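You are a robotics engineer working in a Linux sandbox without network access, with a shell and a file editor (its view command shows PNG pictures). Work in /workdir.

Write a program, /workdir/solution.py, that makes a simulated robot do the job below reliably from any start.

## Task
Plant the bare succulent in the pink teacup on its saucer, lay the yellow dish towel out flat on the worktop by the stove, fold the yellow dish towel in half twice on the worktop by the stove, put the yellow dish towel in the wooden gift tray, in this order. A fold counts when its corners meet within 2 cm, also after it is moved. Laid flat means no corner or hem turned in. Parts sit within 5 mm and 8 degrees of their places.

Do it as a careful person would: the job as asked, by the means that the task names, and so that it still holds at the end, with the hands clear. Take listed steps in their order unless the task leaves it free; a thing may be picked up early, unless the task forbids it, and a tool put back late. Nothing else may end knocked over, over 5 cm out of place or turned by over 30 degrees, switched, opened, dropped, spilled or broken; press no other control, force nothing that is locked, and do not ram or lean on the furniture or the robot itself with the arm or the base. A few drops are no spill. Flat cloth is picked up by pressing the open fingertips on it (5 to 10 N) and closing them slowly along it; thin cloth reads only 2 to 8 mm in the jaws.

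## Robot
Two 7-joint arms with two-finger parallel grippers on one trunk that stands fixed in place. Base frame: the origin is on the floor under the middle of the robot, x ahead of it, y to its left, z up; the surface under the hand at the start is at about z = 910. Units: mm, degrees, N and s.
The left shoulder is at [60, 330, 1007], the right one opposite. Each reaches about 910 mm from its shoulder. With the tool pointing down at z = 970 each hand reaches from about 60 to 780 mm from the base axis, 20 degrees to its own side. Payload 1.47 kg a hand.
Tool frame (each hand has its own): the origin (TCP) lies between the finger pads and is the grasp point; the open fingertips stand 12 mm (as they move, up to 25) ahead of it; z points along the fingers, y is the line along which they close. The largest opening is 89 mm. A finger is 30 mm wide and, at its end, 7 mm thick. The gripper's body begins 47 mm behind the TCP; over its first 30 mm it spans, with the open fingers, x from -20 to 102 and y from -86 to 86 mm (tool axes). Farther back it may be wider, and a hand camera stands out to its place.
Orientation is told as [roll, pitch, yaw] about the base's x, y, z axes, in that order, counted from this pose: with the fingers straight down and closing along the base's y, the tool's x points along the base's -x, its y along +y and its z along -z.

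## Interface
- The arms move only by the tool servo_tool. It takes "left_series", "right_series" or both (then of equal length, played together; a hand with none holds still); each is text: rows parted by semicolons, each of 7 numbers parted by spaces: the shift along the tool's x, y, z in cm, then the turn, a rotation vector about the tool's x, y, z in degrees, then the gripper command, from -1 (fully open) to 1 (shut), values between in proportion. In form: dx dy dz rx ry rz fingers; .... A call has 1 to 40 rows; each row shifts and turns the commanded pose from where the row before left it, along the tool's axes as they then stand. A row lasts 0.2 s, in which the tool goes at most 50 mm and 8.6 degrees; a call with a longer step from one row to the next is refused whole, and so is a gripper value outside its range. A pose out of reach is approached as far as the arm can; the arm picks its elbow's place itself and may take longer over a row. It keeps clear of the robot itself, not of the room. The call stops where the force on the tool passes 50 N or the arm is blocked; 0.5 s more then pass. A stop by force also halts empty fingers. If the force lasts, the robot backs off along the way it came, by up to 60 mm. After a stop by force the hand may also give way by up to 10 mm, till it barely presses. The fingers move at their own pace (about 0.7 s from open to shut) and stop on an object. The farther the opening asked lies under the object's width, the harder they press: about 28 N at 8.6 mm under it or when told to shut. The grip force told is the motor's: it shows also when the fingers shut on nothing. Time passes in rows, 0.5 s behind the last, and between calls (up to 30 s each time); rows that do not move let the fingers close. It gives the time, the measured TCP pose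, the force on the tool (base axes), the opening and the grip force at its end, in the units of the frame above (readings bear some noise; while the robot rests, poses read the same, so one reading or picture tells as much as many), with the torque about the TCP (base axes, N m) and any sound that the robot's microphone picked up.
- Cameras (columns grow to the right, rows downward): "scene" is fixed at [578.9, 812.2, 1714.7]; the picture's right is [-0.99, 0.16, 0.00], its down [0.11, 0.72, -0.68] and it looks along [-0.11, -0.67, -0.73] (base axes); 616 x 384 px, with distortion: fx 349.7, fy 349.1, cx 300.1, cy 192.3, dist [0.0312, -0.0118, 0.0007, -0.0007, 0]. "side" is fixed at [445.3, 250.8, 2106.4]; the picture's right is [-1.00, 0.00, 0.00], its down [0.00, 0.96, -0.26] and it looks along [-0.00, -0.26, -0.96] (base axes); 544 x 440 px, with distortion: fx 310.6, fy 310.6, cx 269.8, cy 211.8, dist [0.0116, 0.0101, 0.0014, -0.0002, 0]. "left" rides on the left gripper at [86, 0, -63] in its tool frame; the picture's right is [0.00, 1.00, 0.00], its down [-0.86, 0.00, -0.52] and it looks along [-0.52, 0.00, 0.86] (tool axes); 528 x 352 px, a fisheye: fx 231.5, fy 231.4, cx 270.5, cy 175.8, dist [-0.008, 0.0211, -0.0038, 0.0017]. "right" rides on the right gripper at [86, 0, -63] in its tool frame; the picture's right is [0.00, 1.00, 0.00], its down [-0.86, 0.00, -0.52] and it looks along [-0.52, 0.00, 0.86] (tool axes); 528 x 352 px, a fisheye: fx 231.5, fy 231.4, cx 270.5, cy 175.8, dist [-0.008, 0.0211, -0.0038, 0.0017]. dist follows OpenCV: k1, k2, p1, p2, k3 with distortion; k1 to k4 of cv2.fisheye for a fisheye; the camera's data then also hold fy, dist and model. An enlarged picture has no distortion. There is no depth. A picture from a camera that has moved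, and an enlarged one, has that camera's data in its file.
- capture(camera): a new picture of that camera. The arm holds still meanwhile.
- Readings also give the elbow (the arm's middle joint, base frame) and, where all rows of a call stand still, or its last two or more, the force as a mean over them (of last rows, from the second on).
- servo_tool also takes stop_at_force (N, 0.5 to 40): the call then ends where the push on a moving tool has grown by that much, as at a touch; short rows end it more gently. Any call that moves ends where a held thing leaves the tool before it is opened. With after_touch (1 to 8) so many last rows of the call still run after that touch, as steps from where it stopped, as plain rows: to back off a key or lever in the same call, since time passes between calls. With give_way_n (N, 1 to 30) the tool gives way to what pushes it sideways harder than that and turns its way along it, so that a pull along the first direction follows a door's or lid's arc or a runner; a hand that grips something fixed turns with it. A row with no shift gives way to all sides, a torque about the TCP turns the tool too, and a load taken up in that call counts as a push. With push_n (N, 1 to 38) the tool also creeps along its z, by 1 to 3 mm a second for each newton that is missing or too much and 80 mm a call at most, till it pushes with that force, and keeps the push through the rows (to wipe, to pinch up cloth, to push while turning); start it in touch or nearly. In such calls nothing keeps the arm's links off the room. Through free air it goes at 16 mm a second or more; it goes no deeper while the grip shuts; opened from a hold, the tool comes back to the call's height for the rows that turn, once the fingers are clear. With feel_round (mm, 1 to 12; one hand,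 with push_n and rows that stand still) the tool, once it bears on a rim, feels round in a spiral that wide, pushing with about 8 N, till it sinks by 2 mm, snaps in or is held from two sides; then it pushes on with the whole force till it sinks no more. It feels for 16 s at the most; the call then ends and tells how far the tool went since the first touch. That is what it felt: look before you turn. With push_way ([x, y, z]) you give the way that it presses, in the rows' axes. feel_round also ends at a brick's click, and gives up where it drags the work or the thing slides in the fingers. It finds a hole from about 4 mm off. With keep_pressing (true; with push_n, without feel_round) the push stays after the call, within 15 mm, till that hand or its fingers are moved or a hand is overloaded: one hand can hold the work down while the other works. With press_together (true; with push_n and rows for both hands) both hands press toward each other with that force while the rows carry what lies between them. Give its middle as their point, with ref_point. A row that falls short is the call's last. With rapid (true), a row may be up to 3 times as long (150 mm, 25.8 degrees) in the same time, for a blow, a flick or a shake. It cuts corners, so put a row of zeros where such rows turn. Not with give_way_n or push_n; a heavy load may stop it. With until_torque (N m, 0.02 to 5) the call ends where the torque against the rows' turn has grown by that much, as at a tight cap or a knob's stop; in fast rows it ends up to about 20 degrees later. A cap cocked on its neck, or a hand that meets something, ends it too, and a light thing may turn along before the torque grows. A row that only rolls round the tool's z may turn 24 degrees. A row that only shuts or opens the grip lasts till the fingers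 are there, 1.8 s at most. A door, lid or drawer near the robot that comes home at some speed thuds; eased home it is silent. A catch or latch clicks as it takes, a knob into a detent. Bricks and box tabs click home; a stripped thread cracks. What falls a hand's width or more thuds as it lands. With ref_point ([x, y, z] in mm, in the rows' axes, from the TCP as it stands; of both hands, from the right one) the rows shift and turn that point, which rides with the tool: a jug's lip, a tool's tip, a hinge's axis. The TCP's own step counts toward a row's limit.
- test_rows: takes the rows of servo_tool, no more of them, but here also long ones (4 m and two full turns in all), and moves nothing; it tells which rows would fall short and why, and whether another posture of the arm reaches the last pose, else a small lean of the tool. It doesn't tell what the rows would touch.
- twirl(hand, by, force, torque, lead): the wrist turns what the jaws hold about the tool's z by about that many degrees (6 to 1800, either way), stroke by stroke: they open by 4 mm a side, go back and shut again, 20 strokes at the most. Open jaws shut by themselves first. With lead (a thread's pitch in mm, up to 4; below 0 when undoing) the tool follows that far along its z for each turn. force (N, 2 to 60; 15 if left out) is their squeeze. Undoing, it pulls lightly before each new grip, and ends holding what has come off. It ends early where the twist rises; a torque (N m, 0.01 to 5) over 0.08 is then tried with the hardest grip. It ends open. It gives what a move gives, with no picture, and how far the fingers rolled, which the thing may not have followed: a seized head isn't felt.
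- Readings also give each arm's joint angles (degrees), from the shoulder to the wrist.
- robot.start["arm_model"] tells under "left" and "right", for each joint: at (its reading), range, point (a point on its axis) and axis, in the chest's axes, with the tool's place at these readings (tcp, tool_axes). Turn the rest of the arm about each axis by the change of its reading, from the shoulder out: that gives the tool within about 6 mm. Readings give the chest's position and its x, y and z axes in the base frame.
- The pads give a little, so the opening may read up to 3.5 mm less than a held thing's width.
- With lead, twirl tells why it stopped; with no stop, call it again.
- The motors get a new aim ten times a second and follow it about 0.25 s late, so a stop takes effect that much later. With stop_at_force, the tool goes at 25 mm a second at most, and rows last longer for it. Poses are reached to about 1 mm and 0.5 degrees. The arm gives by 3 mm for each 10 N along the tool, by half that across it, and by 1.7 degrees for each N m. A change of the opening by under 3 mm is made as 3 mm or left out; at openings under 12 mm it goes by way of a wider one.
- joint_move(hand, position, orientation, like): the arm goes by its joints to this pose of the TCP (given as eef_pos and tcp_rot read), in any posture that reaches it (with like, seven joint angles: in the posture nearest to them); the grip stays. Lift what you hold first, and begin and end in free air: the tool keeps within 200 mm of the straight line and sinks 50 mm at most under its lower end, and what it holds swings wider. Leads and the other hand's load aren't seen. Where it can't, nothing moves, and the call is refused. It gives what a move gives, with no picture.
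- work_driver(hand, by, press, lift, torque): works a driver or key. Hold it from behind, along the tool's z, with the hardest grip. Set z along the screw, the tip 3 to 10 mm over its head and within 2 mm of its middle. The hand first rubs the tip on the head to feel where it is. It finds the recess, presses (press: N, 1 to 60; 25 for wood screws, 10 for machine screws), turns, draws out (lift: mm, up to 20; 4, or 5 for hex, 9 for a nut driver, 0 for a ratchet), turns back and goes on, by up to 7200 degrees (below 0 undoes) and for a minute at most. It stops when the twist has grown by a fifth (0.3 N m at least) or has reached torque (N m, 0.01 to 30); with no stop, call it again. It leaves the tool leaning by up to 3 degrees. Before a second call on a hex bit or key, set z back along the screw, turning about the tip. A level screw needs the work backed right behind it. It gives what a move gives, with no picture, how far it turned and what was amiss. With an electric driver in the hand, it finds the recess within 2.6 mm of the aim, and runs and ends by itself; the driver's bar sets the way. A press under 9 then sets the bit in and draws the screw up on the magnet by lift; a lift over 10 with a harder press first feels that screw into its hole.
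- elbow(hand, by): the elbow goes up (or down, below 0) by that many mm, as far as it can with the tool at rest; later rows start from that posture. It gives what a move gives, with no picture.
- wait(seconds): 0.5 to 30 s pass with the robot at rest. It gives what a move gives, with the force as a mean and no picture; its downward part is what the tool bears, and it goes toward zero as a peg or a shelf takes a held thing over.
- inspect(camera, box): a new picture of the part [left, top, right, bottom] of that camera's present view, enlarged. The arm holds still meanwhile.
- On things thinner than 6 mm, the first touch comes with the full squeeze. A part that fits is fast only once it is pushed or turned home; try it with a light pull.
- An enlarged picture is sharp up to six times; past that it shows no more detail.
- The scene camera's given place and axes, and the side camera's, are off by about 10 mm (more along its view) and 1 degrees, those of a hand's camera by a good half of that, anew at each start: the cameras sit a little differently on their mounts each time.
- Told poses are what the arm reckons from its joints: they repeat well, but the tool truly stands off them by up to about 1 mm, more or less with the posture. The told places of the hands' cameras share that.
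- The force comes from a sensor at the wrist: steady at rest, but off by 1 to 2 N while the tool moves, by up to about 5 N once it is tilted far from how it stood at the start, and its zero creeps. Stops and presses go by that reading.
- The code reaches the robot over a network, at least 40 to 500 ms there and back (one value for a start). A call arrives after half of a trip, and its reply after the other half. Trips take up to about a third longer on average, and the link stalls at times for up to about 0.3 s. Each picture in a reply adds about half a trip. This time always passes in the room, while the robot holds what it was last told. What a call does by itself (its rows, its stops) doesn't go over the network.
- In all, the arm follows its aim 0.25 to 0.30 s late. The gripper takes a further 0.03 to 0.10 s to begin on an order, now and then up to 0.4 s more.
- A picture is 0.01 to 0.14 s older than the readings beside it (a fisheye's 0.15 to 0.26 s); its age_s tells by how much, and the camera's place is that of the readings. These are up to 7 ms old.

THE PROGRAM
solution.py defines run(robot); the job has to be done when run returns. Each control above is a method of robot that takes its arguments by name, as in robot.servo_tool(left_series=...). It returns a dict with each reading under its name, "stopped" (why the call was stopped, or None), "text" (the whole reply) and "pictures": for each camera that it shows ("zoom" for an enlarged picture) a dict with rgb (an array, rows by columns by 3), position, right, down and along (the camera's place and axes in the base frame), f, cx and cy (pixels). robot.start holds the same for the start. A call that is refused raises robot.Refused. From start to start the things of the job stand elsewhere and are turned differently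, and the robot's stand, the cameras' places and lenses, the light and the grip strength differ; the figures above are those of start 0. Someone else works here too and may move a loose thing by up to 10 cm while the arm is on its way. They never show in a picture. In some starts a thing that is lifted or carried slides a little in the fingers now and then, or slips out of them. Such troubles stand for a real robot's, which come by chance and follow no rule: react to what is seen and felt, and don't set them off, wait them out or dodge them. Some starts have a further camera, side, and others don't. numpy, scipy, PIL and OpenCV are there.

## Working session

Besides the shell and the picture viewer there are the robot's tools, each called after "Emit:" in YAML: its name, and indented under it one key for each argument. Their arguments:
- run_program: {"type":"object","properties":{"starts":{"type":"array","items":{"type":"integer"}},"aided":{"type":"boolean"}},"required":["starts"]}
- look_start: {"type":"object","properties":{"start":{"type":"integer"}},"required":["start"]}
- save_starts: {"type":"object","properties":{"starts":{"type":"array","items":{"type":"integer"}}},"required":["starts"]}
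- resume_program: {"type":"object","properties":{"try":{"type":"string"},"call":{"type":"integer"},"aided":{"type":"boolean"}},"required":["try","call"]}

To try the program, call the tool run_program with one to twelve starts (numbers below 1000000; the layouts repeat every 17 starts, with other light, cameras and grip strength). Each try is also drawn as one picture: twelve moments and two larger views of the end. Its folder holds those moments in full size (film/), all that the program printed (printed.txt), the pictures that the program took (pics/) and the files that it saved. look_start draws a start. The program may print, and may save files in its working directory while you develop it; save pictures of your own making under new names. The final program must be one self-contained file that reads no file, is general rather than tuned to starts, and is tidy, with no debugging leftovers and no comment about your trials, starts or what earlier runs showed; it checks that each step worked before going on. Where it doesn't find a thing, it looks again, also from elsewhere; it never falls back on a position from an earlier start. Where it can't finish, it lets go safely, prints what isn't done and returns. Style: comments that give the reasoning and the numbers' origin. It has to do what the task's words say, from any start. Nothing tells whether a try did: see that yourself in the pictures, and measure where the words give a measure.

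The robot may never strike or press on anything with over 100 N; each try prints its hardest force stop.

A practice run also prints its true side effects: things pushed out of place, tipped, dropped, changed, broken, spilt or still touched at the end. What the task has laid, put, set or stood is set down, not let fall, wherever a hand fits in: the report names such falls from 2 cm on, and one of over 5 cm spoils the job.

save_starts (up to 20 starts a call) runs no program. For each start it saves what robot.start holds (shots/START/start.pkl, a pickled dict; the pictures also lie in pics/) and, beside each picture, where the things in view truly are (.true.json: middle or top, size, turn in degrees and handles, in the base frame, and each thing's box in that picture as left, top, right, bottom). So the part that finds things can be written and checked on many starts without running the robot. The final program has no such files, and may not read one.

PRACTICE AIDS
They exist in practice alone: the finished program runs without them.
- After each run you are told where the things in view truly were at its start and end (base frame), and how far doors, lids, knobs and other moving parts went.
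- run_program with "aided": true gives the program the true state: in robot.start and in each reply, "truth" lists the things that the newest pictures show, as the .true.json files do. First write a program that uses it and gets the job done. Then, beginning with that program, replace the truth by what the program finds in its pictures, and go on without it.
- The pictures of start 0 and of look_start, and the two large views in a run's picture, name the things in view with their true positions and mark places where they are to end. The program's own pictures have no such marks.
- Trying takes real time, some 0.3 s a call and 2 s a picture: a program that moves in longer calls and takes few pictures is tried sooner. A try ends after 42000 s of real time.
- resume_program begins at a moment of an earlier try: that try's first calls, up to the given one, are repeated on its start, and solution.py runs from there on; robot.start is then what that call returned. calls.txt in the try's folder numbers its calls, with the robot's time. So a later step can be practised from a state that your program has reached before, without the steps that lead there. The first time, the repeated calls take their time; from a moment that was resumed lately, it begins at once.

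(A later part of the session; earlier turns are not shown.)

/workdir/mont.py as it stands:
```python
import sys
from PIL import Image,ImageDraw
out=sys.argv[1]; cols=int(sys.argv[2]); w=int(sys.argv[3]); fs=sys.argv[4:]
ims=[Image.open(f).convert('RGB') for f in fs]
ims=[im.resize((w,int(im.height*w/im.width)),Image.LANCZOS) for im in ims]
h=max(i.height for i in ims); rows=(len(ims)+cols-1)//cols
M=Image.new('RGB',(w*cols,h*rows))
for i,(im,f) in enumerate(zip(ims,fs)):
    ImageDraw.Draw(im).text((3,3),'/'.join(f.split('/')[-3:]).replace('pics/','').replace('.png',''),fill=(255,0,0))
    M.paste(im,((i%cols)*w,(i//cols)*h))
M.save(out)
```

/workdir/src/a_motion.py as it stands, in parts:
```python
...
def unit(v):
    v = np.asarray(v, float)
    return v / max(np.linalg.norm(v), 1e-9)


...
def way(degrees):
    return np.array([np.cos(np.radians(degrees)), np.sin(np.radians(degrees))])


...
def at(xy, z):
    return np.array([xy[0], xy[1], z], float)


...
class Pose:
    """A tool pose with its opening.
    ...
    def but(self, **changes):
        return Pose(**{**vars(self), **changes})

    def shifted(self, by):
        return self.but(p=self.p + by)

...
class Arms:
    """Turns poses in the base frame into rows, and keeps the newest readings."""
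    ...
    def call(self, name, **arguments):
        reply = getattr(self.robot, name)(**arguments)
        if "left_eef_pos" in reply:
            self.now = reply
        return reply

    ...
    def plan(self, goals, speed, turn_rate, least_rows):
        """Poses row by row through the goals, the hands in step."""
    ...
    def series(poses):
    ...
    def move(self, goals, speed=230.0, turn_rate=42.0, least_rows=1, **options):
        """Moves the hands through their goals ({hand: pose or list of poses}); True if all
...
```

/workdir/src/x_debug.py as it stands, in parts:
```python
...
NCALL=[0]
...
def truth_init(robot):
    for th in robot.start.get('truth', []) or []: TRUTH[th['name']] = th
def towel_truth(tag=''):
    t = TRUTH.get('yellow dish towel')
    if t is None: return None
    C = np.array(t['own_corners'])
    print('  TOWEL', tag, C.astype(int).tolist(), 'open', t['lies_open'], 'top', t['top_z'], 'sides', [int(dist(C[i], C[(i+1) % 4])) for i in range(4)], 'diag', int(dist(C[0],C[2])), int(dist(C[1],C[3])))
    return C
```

Emit:
resume_program:
  try: "002_start0"
  call: 15
  aided: true

```text
start 0: the program ran to its end; ended at 49 s after 12 calls; force stops 0; side effects: gift towel is still touched; picture: runs/003_start0/film.png
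truly, at the start (base frame, mm): small pink saucer middle [423.0, -155.0, 919.0], turned -49.0 degrees; pink teacup middle [636.0, -259.0, 936.0], turned -49.0 degrees; bare succulent middle [704.0, -349.0, 945.0], turned -71.0 degrees; yellow dish towel middle [620.0, 68.0, 939.0], its own corners [[582.0, 206.0, 922.0], [647.0, 153.0, 911.0], [676.0, -35.0, 911.0], [571.0, 126.0, 948.0]], 17% lying open; worktop by the stove top [510.0, 0.0, 910.0], turned -90.0 degrees; tray top [572.0, 393.0, 917.0], turned -112.0 degrees; green trellis dome middle [308.0, -550.0, 948.0], turned -90.0 degrees; sweet pea seedling middle [257.0, -670.0, 951.0], turned -90.0 degrees; old red saucepan middle [402.0, -675.0, 962.0], turned -90.0 degrees; sweet pea seedling middle [257.0, -742.0, 951.0], turned -90.0 degrees; beaded cane middle [462.0, -895.0, 1060.0], turned -90.0 degrees; sweet pea seedling middle [257.0, -814.0, 951.0], turned -90.0 degrees; blue trellis hoop middle [526.0, -550.0, 918.0], turned -90.0 degrees; beaded cane middle [462.0, -945.0, 1060.0], turned -90.0 degrees; yellow ball finial middle [252.0, -882.0, 929.0], turned -90.0 degrees; beaded cane middle [462.0, -995.0, 1060.0], turned -90.0 degrees
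truly, at the end (base frame, mm): small pink saucer middle [423.0, -155.0, 919.0], turned -49.0 degrees; pink teacup middle [636.0, -259.0, 936.0], turned -49.0 degrees; bare succulent middle [704.0, -349.0, 945.0], turned -71.0 degrees; yellow dish towel middle [486.0, 86.0, 1270.0], its own corners [[466.0, 82.0, 1462.0], [407.0, 87.0, 1258.0], [499.0, 147.0, 1014.0], [414.0, 46.0, 1147.0]], 10% lying open; worktop by the stove top [510.0, 0.0, 910.0], turned -90.0 degrees; tray top [572.0, 393.0, 917.0], turned -112.0 degrees; green trellis dome middle [308.0, -550.0, 948.0], turned -90.0 degrees; blue trellis hoop middle [526.0, -550.0, 918.0], turned -90.0 degrees; sweet pea seedling middle [257.0, -670.0, 951.0], turned -90.0 degrees
{'p': array([ 511.5,  127.8, 1255.6]), 'yaw': 27.099999999999994, 'lean': array([-0.1, -0. ]), 'width': 0.0} {'p': array([ 399.7, -300.2, 1200.2]), 'yaw': -0.10008726650690392, 'lean': array([ 0.1, -0.1]), 'width': 88.8}
#1 t37.7 rt28  l:[ 450.4   80.1 1479.4] y150 l[ 61. -35.] F[ 0.7  0.5 -0.2] w2.3 g28 j7 1 el1292 r:[ 400.4 -299.6 1150.1] y90 l[-0. 50.] F[ 0.1 -0.3  0.2] w88.8 g0 j7 57 el1293  
  TOWEL  [[464, 71, 1463], [434, 81, 1250], [529, 91, 1032], [423, 85, 1159]] open 0.09 top 1514.0 sides [215, 238, 165, 307] diag 436 91
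  TOWEL  [[464, 72, 1463], [435, 81, 1250], [534, 85, 1031], [419, 80, 1159]] open 0.09 top 1514.0 sides [215, 240, 172, 307] diag 437 92
#8 t43.5 rt28  l:[ 450.6   79.6 1479.9] y110 l[ 24. -66.] F[ 0.1 -0.2 -0.6] w2.3 g28 j7 -48 el1300  
  TOWEL  [[456, 64, 1463], [439, 101, 1251], [519, 42, 1030], [424, 103, 1158]] open 0.09 top 1515.0 sides [215, 242, 170, 309] diag 438 94
#10 t48.6 rt31  l:[ 450.4   80.3 1479.7] y190 l[69. 12.] F[ 0.4 -0.2 -0.5] w2.3 g28 j7 55 el1303  
  TOWEL  [[466, 83, 1462], [407, 82, 1257], [503, 142, 1014], [417, 48, 1146]] open 0.1 top 1507.0 sides [213, 268, 183, 321] diag 453 116
```

```bash
cd /workdir; ls runs/003_start0/pics/*.png; python3 mont.py v/m.png 4 400 $(ls runs/003_start0/pics/*.png | tail -8)
```

```text
runs/003_start0/pics/024_scene.png
runs/003_start0/pics/025_side.png
runs/003_start0/pics/026_right.png
runs/003_start0/pics/028_right.png
runs/003_start0/pics/029_zoom.png
runs/003_start0/pics/032_zoom.png
runs/003_start0/pics/035_zoom.png
runs/003_start0/pics/036_left.png
```

View /workdir/v/m.png

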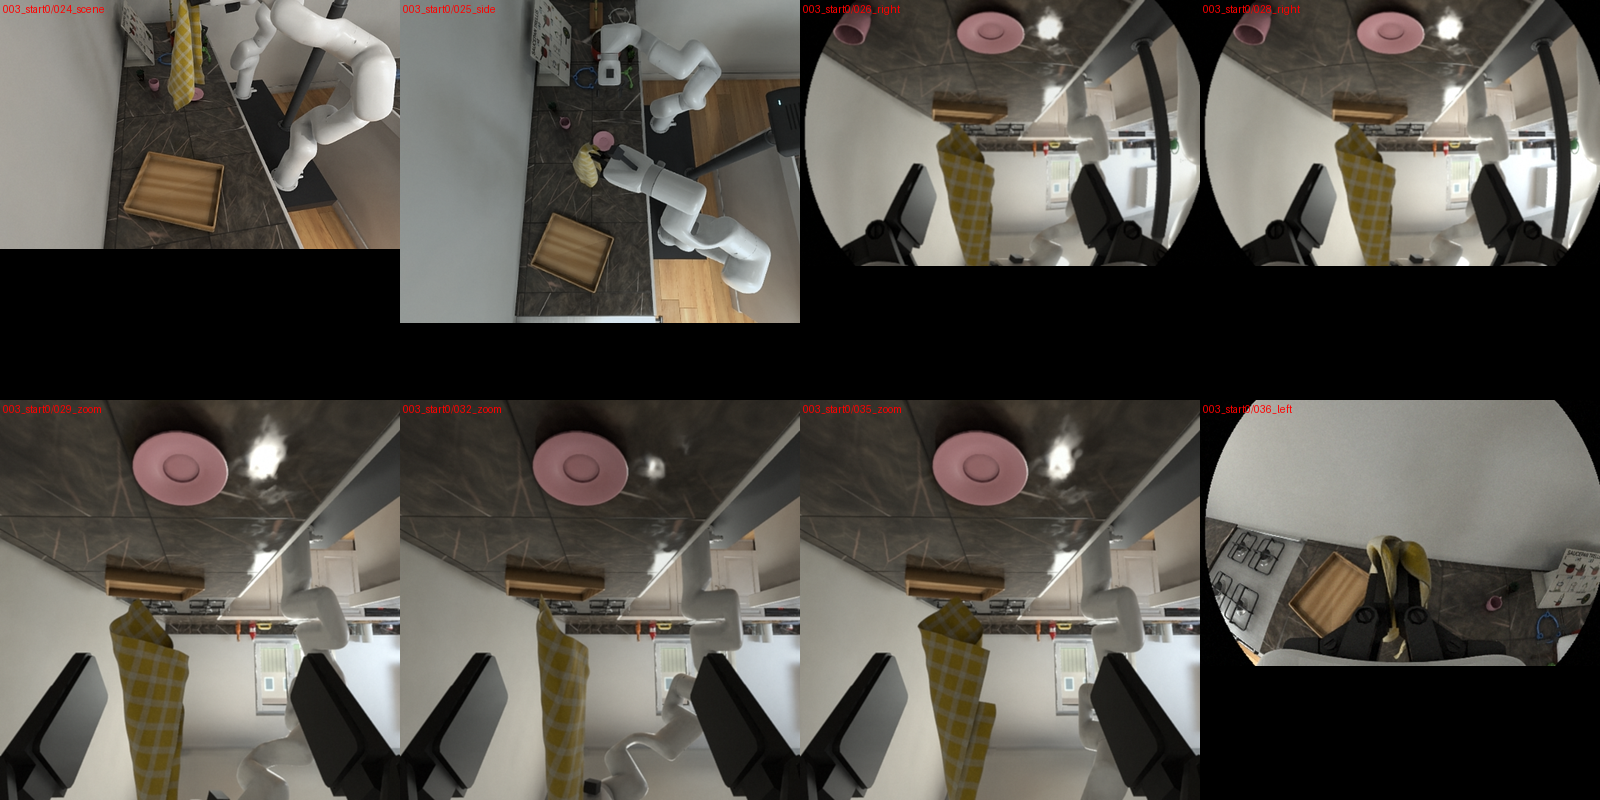

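```bash
cd /workdir; cat > src/e3.py <<'E'
def run(robot):
    truth_init(robot)
    a = Arms(robot)
    def cap(c): a.call('capture', camera=c)
    L = a.aim['left']; R = a.aim['right']
    a.move({'left': L.but(p=[400,80,1520], yaw=160, lean=65*way(-30))})
    a.call('wait', seconds=1); cap('side'); C = towel_truth()
    tip = C[2]+[0,0,12]
    R = Pose(tip+[0,-90,20], 90, [0,70], 70)
    a.move({'right': R}); cap('right'); C = towel_truth(); tip = C[2]+[0,0,12]
    a.move({'right': [R.but(p=tip), R.but(p=tip,width=0), R.but(p=tip,width=0)]}, least_rows=3); cap('right'); towel_truth()
    a.move({'left': Pose([430,270,1250], 270, [0,-20], 0), 'right': Pose([430,-150,1250], 90, [0,20], 0)})
    cap('scene'); cap('right'); towel_truth()
    a.move({'left': Pose([430,320,1250], 270, [0,-20], 0), 'right': Pose([430,-200,1250], 90, [0,20], 0)}, stop_at_force=3)
    cap('scene'); cap('right'); cap('left'); towel_truth()
E
cat src/a_motion.py src/x_debug.py src/e3.py > solution.py; tail -3 runs/003_start0/calls.txt
```

```text
25 48.6 s servo_tool
26 48.8 s inspect
27 49.0 s capture
```

Emit:
resume_program:
  try: "003_start0"
  call: 19
  aided: true

```text
start 0: the program ran to its end; ended at 62 s after 14 calls; force stops 0; side effects: gift towel is still touched; picture: runs/004_start0/film.png
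truly, at the start (base frame, mm): small pink saucer middle [423.0, -155.0, 919.0], turned -49.0 degrees; pink teacup middle [636.0, -259.0, 936.0], turned -49.0 degrees; bare succulent middle [704.0, -349.0, 945.0], turned -71.0 degrees; yellow dish towel middle [620.0, 68.0, 939.0], its own corners [[582.0, 206.0, 922.0], [647.0, 153.0, 911.0], [676.0, -35.0, 911.0], [571.0, 126.0, 948.0]], 17% lying open; worktop by the stove top [510.0, 0.0, 910.0], turned -90.0 degrees; tray top [572.0, 393.0, 917.0], turned -112.0 degrees; green trellis dome middle [308.0, -550.0, 948.0], turned -90.0 degrees; sweet pea seedling middle [257.0, -670.0, 951.0], turned -90.0 degrees; old red saucepan middle [402.0, -675.0, 962.0], turned -90.0 degrees; sweet pea seedling middle [257.0, -742.0, 951.0], turned -90.0 degrees; beaded cane middle [462.0, -895.0, 1060.0], turned -90.0 degrees; sweet pea seedling middle [257.0, -814.0, 951.0], turned -90.0 degrees; blue trellis hoop middle [526.0, -550.0, 918.0], turned -90.0 degrees; beaded cane middle [462.0, -945.0, 1060.0], turned -90.0 degrees; yellow ball finial middle [252.0, -882.0, 929.0], turned -90.0 degrees; beaded cane middle [462.0, -995.0, 1060.0], turned -90.0 degrees
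truly, at the end (base frame, mm): small pink saucer middle [423.0, -155.0, 919.0], turned -49.0 degrees; pink teacup middle [636.0, -259.0, 936.0], turned -49.0 degrees; bare succulent middle [704.0, -349.0, 945.0], turned -71.0 degrees; yellow dish towel middle [420.0, 101.0, 1207.0], its own corners [[430.0, 299.0, 1234.0], [420.0, 158.0, 1084.0], [430.0, -195.0, 1236.0], [406.0, 28.0, 1078.0]], 17% lying open; worktop by the stove top [510.0, 0.0, 910.0], turned -90.0 degrees; tray top [572.0, 393.0, 917.0], turned -112.0 degrees; wooden gift tray middle [572.0, 393.0, 930.0], turned -112.0 degrees
#1 t39.6 rt7  l:[ 399.8   80.2 1519.2] y160 l[ 56. -32.] F[ 0.  -0.3 -0.6] w2.3 g28 j7 14 el1295  
  TOWEL  [[412, 71, 1501], [365, 117, 1300], [472, 100, 1057], [349, 69, 1189]] open 0.09 top 1550.0 sides [211, 266, 183, 318] diag 448 121
#4 t44.3 rt14  r:[ 471.5    9.9 1088.3] y90 l[-0. 70.] F[ 0.  -0.3 -0.1] w68.8 g0 j7 65 el1282  
  TOWEL  [[412, 71, 1501], [371, 112, 1297], [466, 108, 1057], [353, 52, 1187]] open 0.1 top 1550.0 sides [212, 258, 181, 320] diag 448 126
#6 t53.4 rt49  r:[ 466.3  107.9 1068.1] y90 l[ 0. 70.] F[ 0.  -0.5  0. ] w1.6 g28 j7 67 el1269  
  TOWEL  [[412, 71, 1501], [367, 112, 1298], [466, 119, 1060], [344, 39, 1189]] open 0.09 top 1550.0 sides [211, 257, 194, 320] diag 446 133
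#8 t58.2 rt37  l:[ 429.1  269.8 1250.5] y270 l[ -0. -20.] F[-0.2 -0.2  0. ] w2.0 g28 j7 93 el1304 r:[ 430.  -149.6 1251.2] y90 l[ 0. 20.] F[0.2 0.6 0.3] w1.6 g28 j7 91 el1285  
  TOWEL  [[429, 251, 1235], [410, 114, 1074], [430, -148, 1237], [405, -2, 1061]] open 0.2 top 1281.0 sides [212, 309, 230, 307] diag 399 116
#11 t61.7 rt19  l:[ 429.3  317.9 1249. ] y270 l[ -0. -20.] F[-0.2 -2.5  0.1] w2.0 g28 j7 86 el1304 r:[ 429.9 -196.5 1249.4] y90 l[-0. 20.] F[ 0.   2.6 -0.6] w1.6 g28 j7 86 el1290 stopped in row 2 (left hand): the force on the tool changed by as much as was asked; the c 
  TOWEL  [[430, 299, 1234], [420, 158, 1083], [430, -195, 1236], [407, 28, 1078]] open 0.17 top 1264.0 sides [206, 384, 274, 313] diag 494 130
```

```bash
cd /workdir; python3 mont.py v/m.png 4 400 $(ls runs/004_start0/pics/*.png | tail -8)
```

```text
(no output)
```

View /workdir/v/m.png

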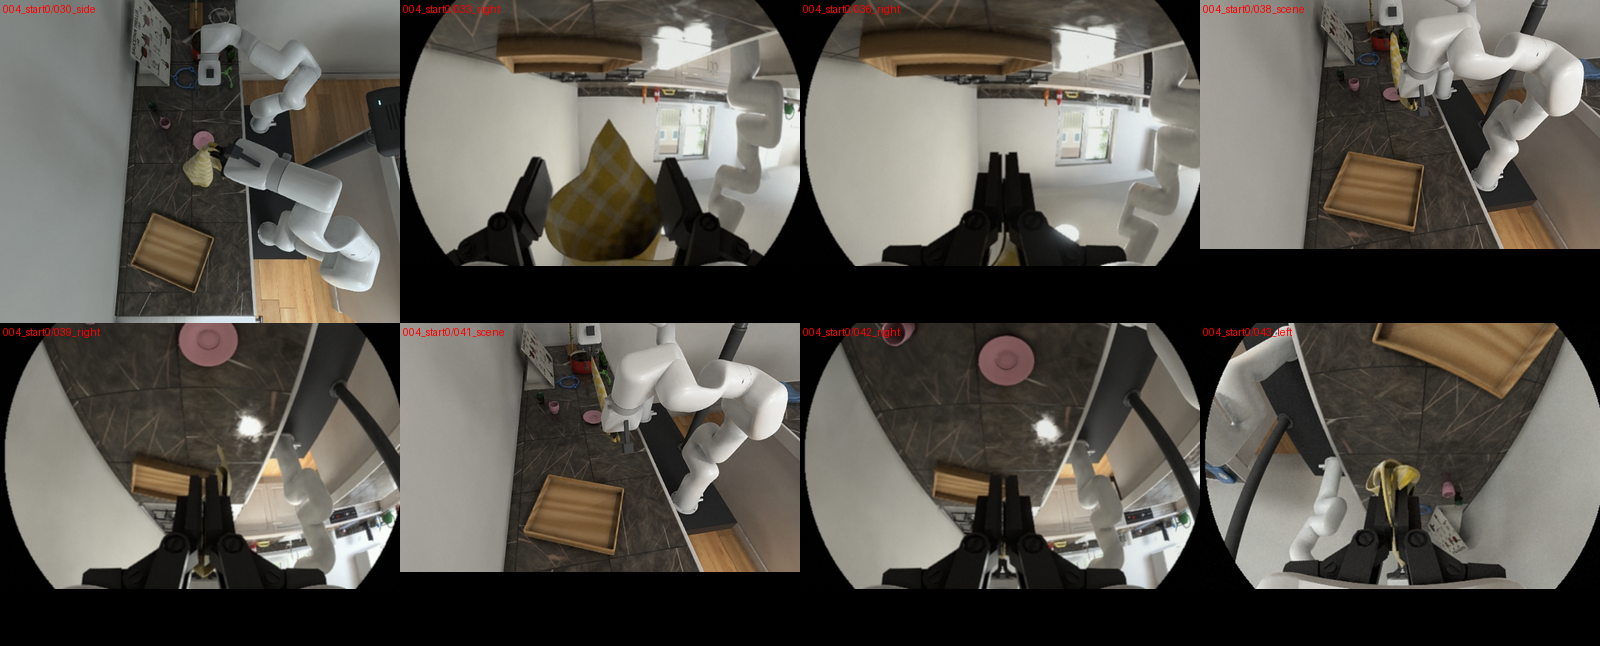

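```bash
cd /workdir; cat > src/e4.py <<'E'
def run(robot):
    truth_init(robot)
    a = Arms(robot)
    def cap(c): a.call('capture', camera=c)
    Lp = Pose([420,120,1150], 270, [0,-45], 0)
    Rp = Pose([400,0,1580], 150, 55*way(60), 0)
    Rp = Pose([400,0,1550], 90, [0,80], 0)
    a.move({'left': Lp, 'right': Rp})
    a.move({'left': [Lp.but(width=70), Lp.but(width=70, p=[400,200,1080], lean=[0,-70])]}, least_rows=3)
    cap('left'); cap('scene'); C = towel_truth()
    tip = C[0]+[0,0,12]
    L = Pose(tip, 270, [0,-70], 70)
    a.move({'left': [L, L.but(width=0), L.but(width=0)]}, least_rows=3); cap('left'); towel_truth()
    a.move({'left': Pose([430,290,1250], 270, [0,-20], 0), 'right': Pose([430,-190,1250], 90, [0,20], 0)})
    a.move({'left': Pose([430,350,1250], 270, [0,-20], 0), 'right': Pose([430,-250,1250], 90, [0,20], 0)}, stop_at_force=2)
    cap('scene'); cap('right'); cap('left'); towel_truth()
E
cat src/a_motion.py src/x_debug.py src/e4.py > solution.py; tail -3 runs/004_start0/calls.txt
```

```text
31 61.9 s capture
32 62.1 s capture
33 62.3 s capture
```

Emit:
resume_program:
  try: "004_start0"
  call: 29
  aided: true

```text
start 0: the program ran to its end; ended at 79 s after 11 calls; force stops 0; side effects: gift towel is still touched; picture: runs/005_start0/film.png
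truly, at the start (base frame, mm): small pink saucer middle [423.0, -155.0, 919.0], turned -49.0 degrees; pink teacup middle [636.0, -259.0, 936.0], turned -49.0 degrees; bare succulent middle [704.0, -349.0, 945.0], turned -71.0 degrees; yellow dish towel middle [620.0, 68.0, 939.0], its own corners [[582.0, 206.0, 922.0], [647.0, 153.0, 911.0], [676.0, -35.0, 911.0], [571.0, 126.0, 948.0]], 17% lying open; worktop by the stove top [510.0, 0.0, 910.0], turned -90.0 degrees; tray top [572.0, 393.0, 917.0], turned -112.0 degrees; green trellis dome middle [308.0, -550.0, 948.0], turned -90.0 degrees; sweet pea seedling middle [257.0, -670.0, 951.0], turned -90.0 degrees; old red saucepan middle [402.0, -675.0, 962.0], turned -90.0 degrees; sweet pea seedling middle [257.0, -742.0, 951.0], turned -90.0 degrees; beaded cane middle [462.0, -895.0, 1060.0], turned -90.0 degrees; sweet pea seedling middle [257.0, -814.0, 951.0], turned -90.0 degrees; blue trellis hoop middle [526.0, -550.0, 918.0], turned -90.0 degrees; beaded cane middle [462.0, -945.0, 1060.0], turned -90.0 degrees; yellow ball finial middle [252.0, -882.0, 929.0], turned -90.0 degrees; beaded cane middle [462.0, -995.0, 1060.0], turned -90.0 degrees
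truly, at the end (base frame, mm): small pink saucer middle [423.0, -155.0, 919.0], turned -49.0 degrees; pink teacup middle [636.0, -259.0, 936.0], turned -49.0 degrees; bare succulent middle [704.0, -349.0, 945.0], turned -71.0 degrees; yellow dish towel middle [405.0, -177.0, 1032.0], its own corners [[413.0, -71.0, 911.0], [438.0, -132.0, 919.0], [431.0, -247.0, 1236.0], [462.0, -248.0, 1027.0]], 16% lying open; worktop by the stove top [510.0, 0.0, 910.0], turned -90.0 degrees; tray top [572.0, 393.0, 917.0], turned -112.0 degrees; wooden gift tray middle [572.0, 393.0, 930.0], turned -112.0 degrees
#1 t61.1 rt22  l:[ 420.6  119.5 1152.4] y270 l[  0. -46.] F[-0.4 -0.5  5. ] w2.0 g28 j7 90 el1298 r:[ 400.5    1.6 1548.5] y90 l[-0. 80.] F[ 0.4  0.  -6.2] w1.6 g28 j7 124 el1300  
#2 t63.4 rt18  l:[ 399.   201.1 1078.9] y270 l[  0. -70.] F[ 0.3 -0.1  0.2] w70.5 g0 j7 60 el1298  
  TOWEL  [[424, 32, 1070], [431, 42, 1168], [400, 14, 1544], [400, -33, 1343]] open 0.09 top 1582.0 sides [98, 378, 206, 281] diag 474 192
#5 t72.5 rt55  l:[ 423.6   31.9 1081.4] y270 l[ -0. -70.] F[-0.2  0.1  0.1] w0.0 g22 j7 64 el1303  
  TOWEL  [[419, 8, 1092], [428, 44, 1167], [400, 14, 1544], [390, -31, 1342]] open 0.09 top 1582.0 sides [83, 379, 207, 254] diag 452 194
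#7 t75.0 rt17  l:[ 429.4  290.3 1250.5] y270 l[  0. -20.] F[ 0.  -0.1 -0.3] w0.0 g23 j7 90 el1304 r:[ 431.4 -190.9 1250.8] y90 l[ 0. 20.] F[ 0.4 -0.9 -0.1] w1.6 g28 j7 86 el1287  
#8 t78.0 rt20  l:[ 430.   349.4 1250.2] y270 l[  0. -20.] F[-0.2  0.2  0. ] w0.0 g23 j7 82 el1304 r:[ 430.9 -248.5 1250.1] y90 l[ 0. 20.] F[ 0.1  0.1 -0.8] w1.6 g28 j7 80 el1293  
  TOWEL  [[413, -71, 911], [438, -132, 919], [431, -247, 1236], [462, -247, 1027]] open 0.16 top 1272.0 sides [66, 337, 211, 216] diag 370 159
```

```bash
cd /workdir; python3 mont.py v/m.png 3 520 $(ls runs/005_start0/pics/*.png | tail -6)
```

```text
(no output)
```

View /workdir/v/m.png

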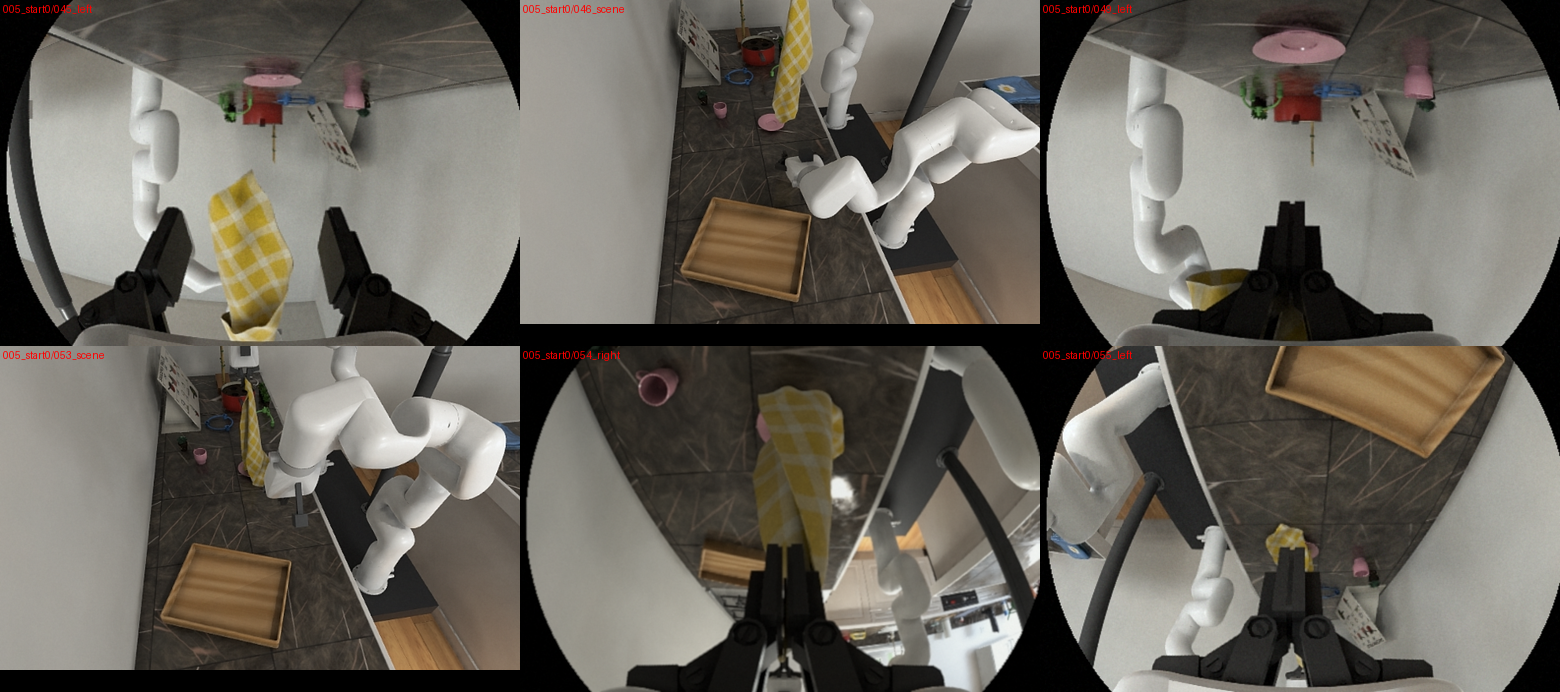

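```bash
cd /workdir; cat > src/e5.py <<'E'
def run(robot):
    truth_init(robot)
    a = Arms(robot)
    def cap(c): a.call('capture', camera=c)
    def zoom(h): a.call('inspect', camera=h, box=[90,0,450,300])
    a.move({'right': Pose([400,-400,1200], 90)})
    C = towel_truth()
    def pinch(h, xy, yaw, w=40, lean=(0,0)):
        P = Pose(at(xy,975), yaw, lean, w)
        a.move({h: [P.but(p=at(xy,1050)),P]})
        a.move({h: P.but(p=at(xy,915))}, stop_at_force=4, speed=50)
        a.move({h: a.aim[h].but(width=0)}, least_rows=6, push_n=6)
    d = unit([0.1,-1])
    pinch('left', C[0][:2]+15*d, 276)
    L = a.aim['left']
    a.move({'left': [L.but(p=[520,150,1150]), Pose([330,60,1470], 180, [50,0], 0)]})
    cap('right'); towel_truth()
    a.move({'left': [Pose([330,60,1420], 180, [50,0], 0), Pose([560,60,1150], 180, [40,0], 0), Pose([740,60,960], 180, [35,0], 0)], 'right':[Pose([450,-250,1250], 90)]*3})
    zoom('right'); cap('side'); towel_truth()
E
cat src/a_motion.py src/x_debug.py src/e5.py > solution.py
```

```text
(no output)
```

Emit:
resume_program:
  try: "002_start0"
  call: 11
  aided: true

```text
start 0: the program ran to its end; ended at 46 s after 9 calls; force stops 0; side effects: gift towel is still touched; picture: runs/006_start0/film.png
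truly, at the start (base frame, mm): small pink saucer middle [423.0, -155.0, 919.0], turned -49.0 degrees; pink teacup middle [636.0, -259.0, 936.0], turned -49.0 degrees; bare succulent middle [704.0, -349.0, 945.0], turned -71.0 degrees; yellow dish towel middle [620.0, 68.0, 939.0], its own corners [[582.0, 206.0, 922.0], [647.0, 153.0, 911.0], [676.0, -35.0, 911.0], [571.0, 126.0, 948.0]], 17% lying open; worktop by the stove top [510.0, 0.0, 910.0], turned -90.0 degrees; tray top [572.0, 393.0, 917.0], turned -112.0 degrees; green trellis dome middle [308.0, -550.0, 948.0], turned -90.0 degrees; sweet pea seedling middle [257.0, -670.0, 951.0], turned -90.0 degrees; old red saucepan middle [402.0, -675.0, 962.0], turned -90.0 degrees; sweet pea seedling middle [257.0, -742.0, 951.0], turned -90.0 degrees; beaded cane middle [462.0, -895.0, 1060.0], turned -90.0 degrees; sweet pea seedling middle [257.0, -814.0, 951.0], turned -90.0 degrees; blue trellis hoop middle [526.0, -550.0, 918.0], turned -90.0 degrees; beaded cane middle [462.0, -945.0, 1060.0], turned -90.0 degrees; yellow ball finial middle [252.0, -882.0, 929.0], turned -90.0 degrees; beaded cane middle [462.0, -995.0, 1060.0], turned -90.0 degrees
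truly, at the end (base frame, mm): small pink saucer middle [423.0, -155.0, 919.0], turned -49.0 degrees; pink teacup middle [636.0, -259.0, 936.0], turned -49.0 degrees; bare succulent middle [704.0, -349.0, 945.0], turned -71.0 degrees; yellow dish towel middle [498.0, 68.0, 919.0], its own corners [[762.0, 59.0, 951.0], [512.0, -7.0, 916.0], [253.0, 62.0, 917.0], [489.0, 36.0, 911.0]], 37% lying open; worktop by the stove top [510.0, 0.0, 910.0], turned -90.0 degrees; tray top [572.0, 393.0, 917.0], turned -112.0 degrees; wooden gift tray middle [572.0, 393.0, 930.0], turned -112.0 degrees
#1 t20.9 rt5  r:[ 400.4 -400.5 1199.9] y90 l[-0.  0.] F[0.1 0.  0.1] w88.8 g0 j7 58 el1282  
  TOWEL  [[582, 206, 922], [647, 153, 911], [676, -35, 911], [571, 126, 948]] open 0.17 top 998.0 sides [84, 190, 195, 84] diag 258 88
#2 t28.6 rt11  l:[583.5 191.8 976.6] y276 l[ 0. -0.] F[0.5 0.3 0.4] w41.2 g0 j7 99 el1271  
#3 t31.3 rt7  l:[583.  190.7 934.2] y276 l[-0.  0.] F[-0.1  0.2  1. ] w39.3 g0 j7 97 el1264 stopped in row 6 (left hand): the force on the tool changed by as much as was asked; the c 
#4 t34.4 rt14  l:[583.2 190.9 934.6] y276 l[0. 0.] F[-2.   0.6  6.5] w2.3 g24 j7 97 el1264  
#5 t40.5 rt32  l:[ 331.3   58.6 1467.4] y180 l[50.  0.] F[-0.1  0.  -0.6] w2.3 g24 j7 51 el1304  
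  TOWEL  [[354, 58, 1464], [360, 25, 1170], [259, 32, 951], [388, 29, 1079]] open 0.09 top 1473.0 sides [295, 241, 181, 387] diag 522 95
#7 t45.2 rt26  l:[740.8  59.5 960. ] y180 l[35. -0.] F[-0.1  0.1 -0.3] w2.3 g24 j7 18 el1210 r:[ 449.8 -250.  1250.1] y90 l[-0. -0.] F[-0.1 -0.2  0.3] w88.8 g0 j7 83 el1287  
  TOWEL  [[762, 59, 951], [512, -7, 916], [253, 62, 917], [489, 36, 911]] open 0.37 top 968.0 sides [260, 268, 237, 276] diag 510 49
```

```bash
cd /workdir; python3 mont.py v/m.png 3 520 $(ls runs/006_start0/pics/*.png | tail -3)
```

```text
(no output)
```

View /workdir/v/m.png

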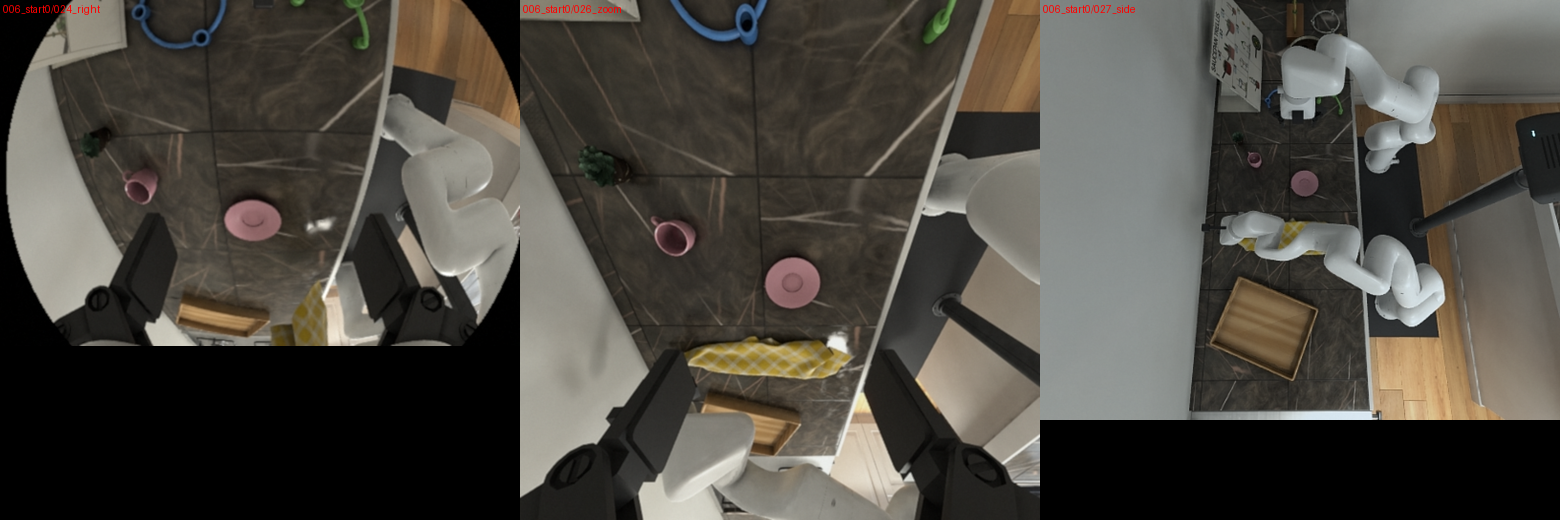

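```bash
cd /workdir; cat > src/x_exp.py <<'E'
def setup(robot):
    global a
    truth_init(robot)
    a = Arms(robot)
    return a
def cap(c): return a.call('capture', camera=c)['pictures'][c]
def zoom(h, box=(90,0,450,300)): return a.call('inspect', camera=h, box=list(box))['pictures']['zoom']
def pinch(h, xy, yaw, w=40, lean=(0,0), push=6, rows=6):
    P = Pose(at(xy,960), yaw, lean, w)
    a.move({h: [P.but(p=at(xy,1050)),P]})
    a.move({h: P.but(p=at(xy,915))}, stop_at_force=3, speed=50)
    a.move({h: a.aim[h].but(width=0)}, least_rows=rows, push_n=push)
E
cat > src/e6.py <<'E'
def run(robot):
    setup(robot)
    a.move({'right': Pose([330,60,1080], 150)}); zoom('right'); C = towel_truth()
    pinch('right', C[2][:2]+[18,0], 180)
    a.move({'left': [Pose([700,100,1100],180,[30,0],0), Pose([450,300,1250], 270, [0,0], 0)], 'right': [Pose([280,20,1100],180,[0,0],0), Pose([450,-160,1250], 270, [0,0], 0)]})
    a.move({'left': Pose([450,360,1250], 270, [0,0], 0), 'right': Pose([450,-220,1250], 270, [0,0], 0)}, stop_at_force=2)
    cap('scene'); cap('side'); towel_truth()
    L, R = a.aim['left'], a.aim['right']
    a.move({h: [P.shifted([30,0,-90]), P.shifted([-190,0,-290])] for h,P in (('left',L),('right',R))})
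    cap('scene'); cap('side'); towel_truth()
    L = a.aim['left']
    a.move({'left': [L.but(width=60), Pose([300,300,1100],270,[0,0],60), Pose([430,200,1250],270,[0,0],89)]}, least_rows=3)
    zoom('left'); towel_truth()
E
cat src/a_motion.py src/x_debug.py src/x_exp.py src/e6.py > solution.py; tail -1 runs/006_start0/calls.txt
```

```text
20 45.5 s capture
```

Emit:
resume_program:
  try: "006_start0"
  call: 20
  aided: true

```text
start 0: the program ran to its end; ended at 70 s after 14 calls; force stops 0; side effects: none; picture: runs/007_start0/film.png
truly, at the start (base frame, mm): small pink saucer middle [423.0, -155.0, 919.0], turned -49.0 degrees; pink teacup middle [636.0, -259.0, 936.0], turned -49.0 degrees; bare succulent middle [704.0, -349.0, 945.0], turned -71.0 degrees; yellow dish towel middle [620.0, 68.0, 939.0], its own corners [[582.0, 206.0, 922.0], [647.0, 153.0, 911.0], [676.0, -35.0, 911.0], [571.0, 126.0, 948.0]], 17% lying open; worktop by the stove top [510.0, 0.0, 910.0], turned -90.0 degrees; tray top [572.0, 393.0, 917.0], turned -112.0 degrees; green trellis dome middle [308.0, -550.0, 948.0], turned -90.0 degrees; sweet pea seedling middle [257.0, -670.0, 951.0], turned -90.0 degrees; old red saucepan middle [402.0, -675.0, 962.0], turned -90.0 degrees; sweet pea seedling middle [257.0, -742.0, 951.0], turned -90.0 degrees; beaded cane middle [462.0, -895.0, 1060.0], turned -90.0 degrees; sweet pea seedling middle [257.0, -814.0, 951.0], turned -90.0 degrees; blue trellis hoop middle [526.0, -550.0, 918.0], turned -90.0 degrees; beaded cane middle [462.0, -945.0, 1060.0], turned -90.0 degrees; yellow ball finial middle [252.0, -882.0, 929.0], turned -90.0 degrees; beaded cane middle [462.0, -995.0, 1060.0], turned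 -90.0 degrees
truly, at the end (base frame, mm): small pink saucer middle [423.0, -155.0, 919.0], turned -49.0 degrees; pink teacup middle [636.0, -259.0, 936.0], turned -49.0 degrees; bare succulent middle [704.0, -349.0, 945.0], turned -71.0 degrees; yellow dish towel middle [381.0, 266.0, 928.0], its own corners [[241.0, 378.0, 922.0], [429.0, 248.0, 957.0], [369.0, 76.0, 918.0], [479.0, 294.0, 911.0]], 30% lying open; worktop by the stove top [510.0, 0.0, 910.0], turned -90.0 degrees; tray top [572.0, 393.0, 917.0], turned -112.0 degrees; green trellis dome middle [308.0, -550.0, 948.0], turned -90.0 degrees; wooden gift tray middle [572.0, 393.0, 930.0], turned -112.0 degrees; blue trellis hoop middle [526.0, -550.0, 918.0], turned -90.0 degrees; sweet pea seedling middle [257.0, -670.0, 951.0], turned -90.0 degrees
#1 t47.9 rt13  r:[ 356.9   -8.7 1116.8] y136 l[-0. -0.] F[-0.2 -0.5  0.2] w88.8 g0 j7 61 el1247  
  TOWEL  [[762, 59, 951], [512, -7, 916], [253, 62, 917], [489, 36, 911]] open 0.37 top 968.0 sides [260, 268, 237, 276] diag 510 49
#3 t49.5 rt12  r:[ 357.2   -9.  1116.9] y136 l[-0. -0.] F[ 0.  -0.4  0.3] w80.9 g0 j7 61 el1247  
#4 t50.9 rt11  r:[ 356.    -7.8 1114.8] y137 l[-0. -0.] F[0.  0.  0.1] w39.6 g0 j7 60 el1247  
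#5 t52.9 rt17  r:[ 356.1   -7.6 1106.9] y137 l[-0. -0.] F[0.3 0.2 0.6] w0.0 g22 j7 60 el1245  
#6 t58.6 rt52  l:[ 449.   298.2 1250.2] y270 l[0. 0.] F[ 0.2 -0.1 -0.2] w2.3 g24 j7 103 el1301 r:[ 448.5 -160.5 1250.3] y270 l[0. 0.] F[ 0.1  0.  -0.2] w0.0 g23 j7 -66 el1299  
#7 t61.7 rt15  l:[ 449.5  359.5 1250.4] y270 l[0. 0.] F[-0.1  0.3 -0.3] w2.3 g24 j7 96 el1299 r:[ 449.7 -220.7 1250.4] y270 l[-0.  0.] F[-0.1 -0.3  0. ] w0.0 g23 j7 -76 el1302  
  TOWEL  [[450, 373, 1231], [498, 318, 992], [371, 73, 919], [479, 294, 911]] open 0.23 top 1272.0 sides [249, 285, 246, 330] diag 439 86
#10 t65.0 rt16  l:[259.4 360.2 960.3] y270 l[0. 0.] F[-0.1  0.2  0.1] w2.3 g24 j7 117 el1142 r:[ 260.3 -220.9  959.4] y270 l[-0.  0.] F[ 0.1 -0.4  0.3] w0.0 g23 j7 -90 el1190  
  TOWEL  [[260, 374, 941], [429, 247, 957], [369, 76, 917], [479, 294, 911]] open 0.29 top 994.0 sides [212, 185, 244, 235] diag 318 82
#13 t69.9 rt12  l:[ 429.8  200.6 1249.9] y270 l[-0.  0.] F[-0.1  0.1  0.1] w88.8 g0 j7 112 el1303  
  TOWEL  [[241, 378, 922], [429, 248, 957], [369, 76, 918], [479, 294, 911]] open 0.3 top 991.0 sides [231, 186, 244, 252] diag 328 82
```

```bash
cd /workdir; cat >> src/x_debug.py <<'E'
_move = Arms.move
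def _dbg_move(self, goals, *args, **kw):
    ok = _move(self, goals, *args, **kw)
    if not ok and not self.now['stopped']:
        g = {h: [v[-1] if isinstance(v, list) else v] for h, v in goals.items()}
        tr = self.plan(g, 230, 42, 1)
        try:
            r = self.robot.test_rows(**{h + '_series': self.series(p[:41]) for h, p in tr.items()})
            NCALL[0] += 1
            print('  SHORT of', {h: (v[0].p, v[0].yaw) for h, v in g.items()}, r['text'][:400], 'elbows', self.now['left_elbow'], self.now['right_elbow'])
        except Exception as e: print('  SHORT', e)
        if STRICT[0]: raise SystemError('short')
    return ok
STRICT = [False]
Arms.move = _dbg_move
E
sed -i 's/^    global a/    global a; STRICT[0]=True/' src/x_exp.py
cat > src/e6.py <<'E'
def run(robot):
    setup(robot)
    a.move({'left': [Pose([320,-80,1470], 150, 50*way(-50), 0)], 'right': Pose([400,-400,1150], 90)})
    a.move({'left': [Pose([320,-70,1420], 160, 50*way(-50), 0), Pose([350,130,1230], 220, 20*way(-60), 0), Pose([380,320,1080], 270, [0,0], 0)], 'right':[Pose([350,-250,1200], 90)]*3})
    zoom('right'); C = towel_truth()
    pinch('right', C[2][:2]+[0,18], 90)
    a.move({'left': [Pose([400,320,1200],270,[0,0],0), Pose([450,300,1250], 270, [0,0], 0)], 'right': [a.aim['right'].shifted([0,0,150]), Pose([450,-160,1250], 90, [0,0], 0)]})
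    a.move({'left': Pose([450,360,1250], 270, [0,0], 0), 'right': Pose([450,-220,1250], 90, [0,0], 0)}, stop_at_force=2)
    cap('scene'); cap('side'); towel_truth()
    L, R = a.aim['left'], a.aim['right']
    a.move({h: [P.shifted([30,0,-90]), P.shifted([-190,0,-290])] for h,P in (('left',L),('right',R))})
    cap('scene'); cap('side'); towel_truth()
    L = a.aim['left']
    a.move({'left': [L.but(width=60), Pose([300,300,1100],270,[0,0],60), Pose([430,200,1250],270,[0,0],89)]}, least_rows=3)
    zoom('left'); towel_truth()
E
cat src/a_motion.py src/x_debug.py src/x_exp.py src/e6.py > solution.py; sed -n 12,20p runs/006_start0/calls.txt
```

```text
12 20.9 s servo_tool
13 28.6 s servo_tool
14 31.3 s servo_tool
15 34.4 s servo_tool
16 40.5 s servo_tool
17 40.7 s capture
18 45.2 s servo_tool
19 45.3 s inspect
20 45.5 s capture
```

Emit:
resume_program:
  try: "006_start0"
  call: 16
  aided: true

```text
start 0: the program ran to its end; ended at 74 s after 15 calls; force stops 0; side effects: gift towel is still touched; picture: runs/008_start0/film.png
truly, at the start (base frame, mm): small pink saucer middle [423.0, -155.0, 919.0], turned -49.0 degrees; pink teacup middle [636.0, -259.0, 936.0], turned -49.0 degrees; bare succulent middle [704.0, -349.0, 945.0], turned -71.0 degrees; yellow dish towel middle [620.0, 68.0, 939.0], its own corners [[582.0, 206.0, 922.0], [647.0, 153.0, 911.0], [676.0, -35.0, 911.0], [571.0, 126.0, 948.0]], 17% lying open; worktop by the stove top [510.0, 0.0, 910.0], turned -90.0 degrees; tray top [572.0, 393.0, 917.0], turned -112.0 degrees; green trellis dome middle [308.0, -550.0, 948.0], turned -90.0 degrees; sweet pea seedling middle [257.0, -670.0, 951.0], turned -90.0 degrees; old red saucepan middle [402.0, -675.0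, 962.0], turned -90.0 degrees; sweet pea seedling middle [257.0, -742.0, 951.0], turned -90.0 degrees; beaded cane middle [462.0, -895.0, 1060.0], turned -90.0 degrees; sweet pea seedling middle [257.0, -814.0, 951.0], turned -90.0 degrees; blue trellis hoop middle [526.0, -550.0, 918.0], turned -90.0 degrees; beaded cane middle [462.0, -945.0, 1060.0], turned -90.0 degrees; yellow ball finial middle [252.0, -882.0, 929.0], turned -90.0 degrees; beaded cane middle [462.0, -995.0, 1060.0], turned -90.0 degrees
truly, at the end (base frame, mm): small pink saucer middle [423.0, -155.0, 919.0], turned -49.0 degrees; pink teacup middle [636.0, -259.0, 936.0], turned -49.0 degrees; bare succulent middle [704.0, -349.0, 945.0], turned -71.0 degrees; yellow dish towel middle [298.0, 63.0, 914.0], its own corners [[209.0, 334.0, 914.0], [468.0, 157.0, 914.0], [261.0, -223.0, 943.0], [426.0, 3.0, 911.0]], 60% lying open; worktop by the stove top [510.0, 0.0, 910.0], turned -90.0 degrees; tray top [572.0, 393.0, 917.0], turned -112.0 degrees; green trellis dome middle [308.0, -550.0, 948.0], turned -90.0 degrees; wooden gift tray middle [572.0, 393.0, 930.0], turned -112.0 degrees; blue trellis hoop middle [526.0, -550.0, 918.0], turned -90.0 degrees
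#1 t43.0 rt14  l:[ 320.3  -79.1 1469.2] y150 l[ 32. -38.] F[-0.1  0.5 -0.4] w2.3 g24 j7 32 el1304 r:[ 400.4 -400.2 1149.6] y90 l[-0.  0.] F[ 0.1 -0.3 -0.4] w88.8 g0 j7 56 el1274  
#2 t48.5 rt28  l:[ 380.2  319.7 1079.9] y270 l[0. 0.] F[ 0.  -0.2 -0.3] w2.3 g23 j7 115 el1258 r:[ 349.9 -249.8 1199.6] y90 l[ 0. -0.] F[-0.3 -0.4 -0.1] w88.8 g0 j7 68 el1238  
  TOWEL  [[381, 334, 1061], [377, 147, 916], [251, -83, 911], [310, 154, 911]] open 0.31 top 1103.0 sides [236, 262, 244, 244] diag 461 67
#4 t51.3 rt13  r:[252.1 -64.6 959.7] y90 l[-0. -0.] F[-0.1 -0.2  0.3] w40.0 g0 j7 95 el1129  
#5 t53.3 rt9  r:[251.3 -65.4 936. ] y90 l[ 0. -0.] F[-0.1 -0.2  1. ] w40.0 g0 j7 95 el1123 stopped in row 4 (right hand): the force on the tool changed by as much as was asked; the  
#6 t61.1 rt36  r:[251.5 -64.5 936.4] y90 l[0. 0.] F[-0.5  0.   6. ] w2.3 g26 j7 95 el1123  
#7 t63.8 rt16  l:[ 449.9  299.6 1249.9] y270 l[ 0. -0.] F[ 0.   0.4 -0.1] w2.3 g24 j7 101 el1302 r:[ 451.  -159.6 1248.1] y90 l[-0. -0.] F[-0.7 -0.2  0.4] w2.3 g25 j7 99 el1287  
#8 t66.7 rt15  l:[ 449.8  345.6 1249.8] y270 l[ 0. -0.] F[-0.1 -1.  -0.3] w2.3 g24 j7 95 el1302 r:[ 450.4 -206.2 1249. ] y90 l[-0. -0.] F[-0.1  1.   0. ] w2.3 g25 j7 94 el1292 stopped in row 2 (right hand): the force on the tool changed by as much as was asked; the  
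  TOWEL  [[450, 359, 1231], [459, 165, 1007], [450, -223, 1234], [435, 6, 1022]] open 0.11 top 1263.0 sides [296, 449, 312, 410] diag 582 161
#11 t70.0 rt15  l:[260.  346.7 958.7] y270 l[0. 0.] F[ 0.1 -0.7  0. ] w2.3 g24 j7 115 el1158 r:[ 260.5 -205.5  958.1] y90 l[-0. -0.] F[ 0.2  0.7 -0.1] w2.3 g25 j7 79 el1138  
  TOWEL  [[261, 360, 940], [470, 160, 914], [261, -223, 943], [424, 7, 911]] open 0.48 top 973.0 sides [290, 437, 283, 389] diag 583 159
#14 t74.1 rt17  l:[ 430.4  199.9 1251.5] y270 l[0. 0.] F[-0.2  0.4  0.4] w88.4 g0 j7 112 el1303  
  TOWEL  [[209, 334, 914], [468, 157, 914], [261, -223, 943], [426, 3, 911]] open 0.6 top 944.0 sides [313, 433, 281, 395] diag 560 159
```

```bash
cd /workdir; python3 mont.py v/m.png 3 520 $(ls runs/008_start0/pics/*.png | tail -6)
```

```text
(no output)
```

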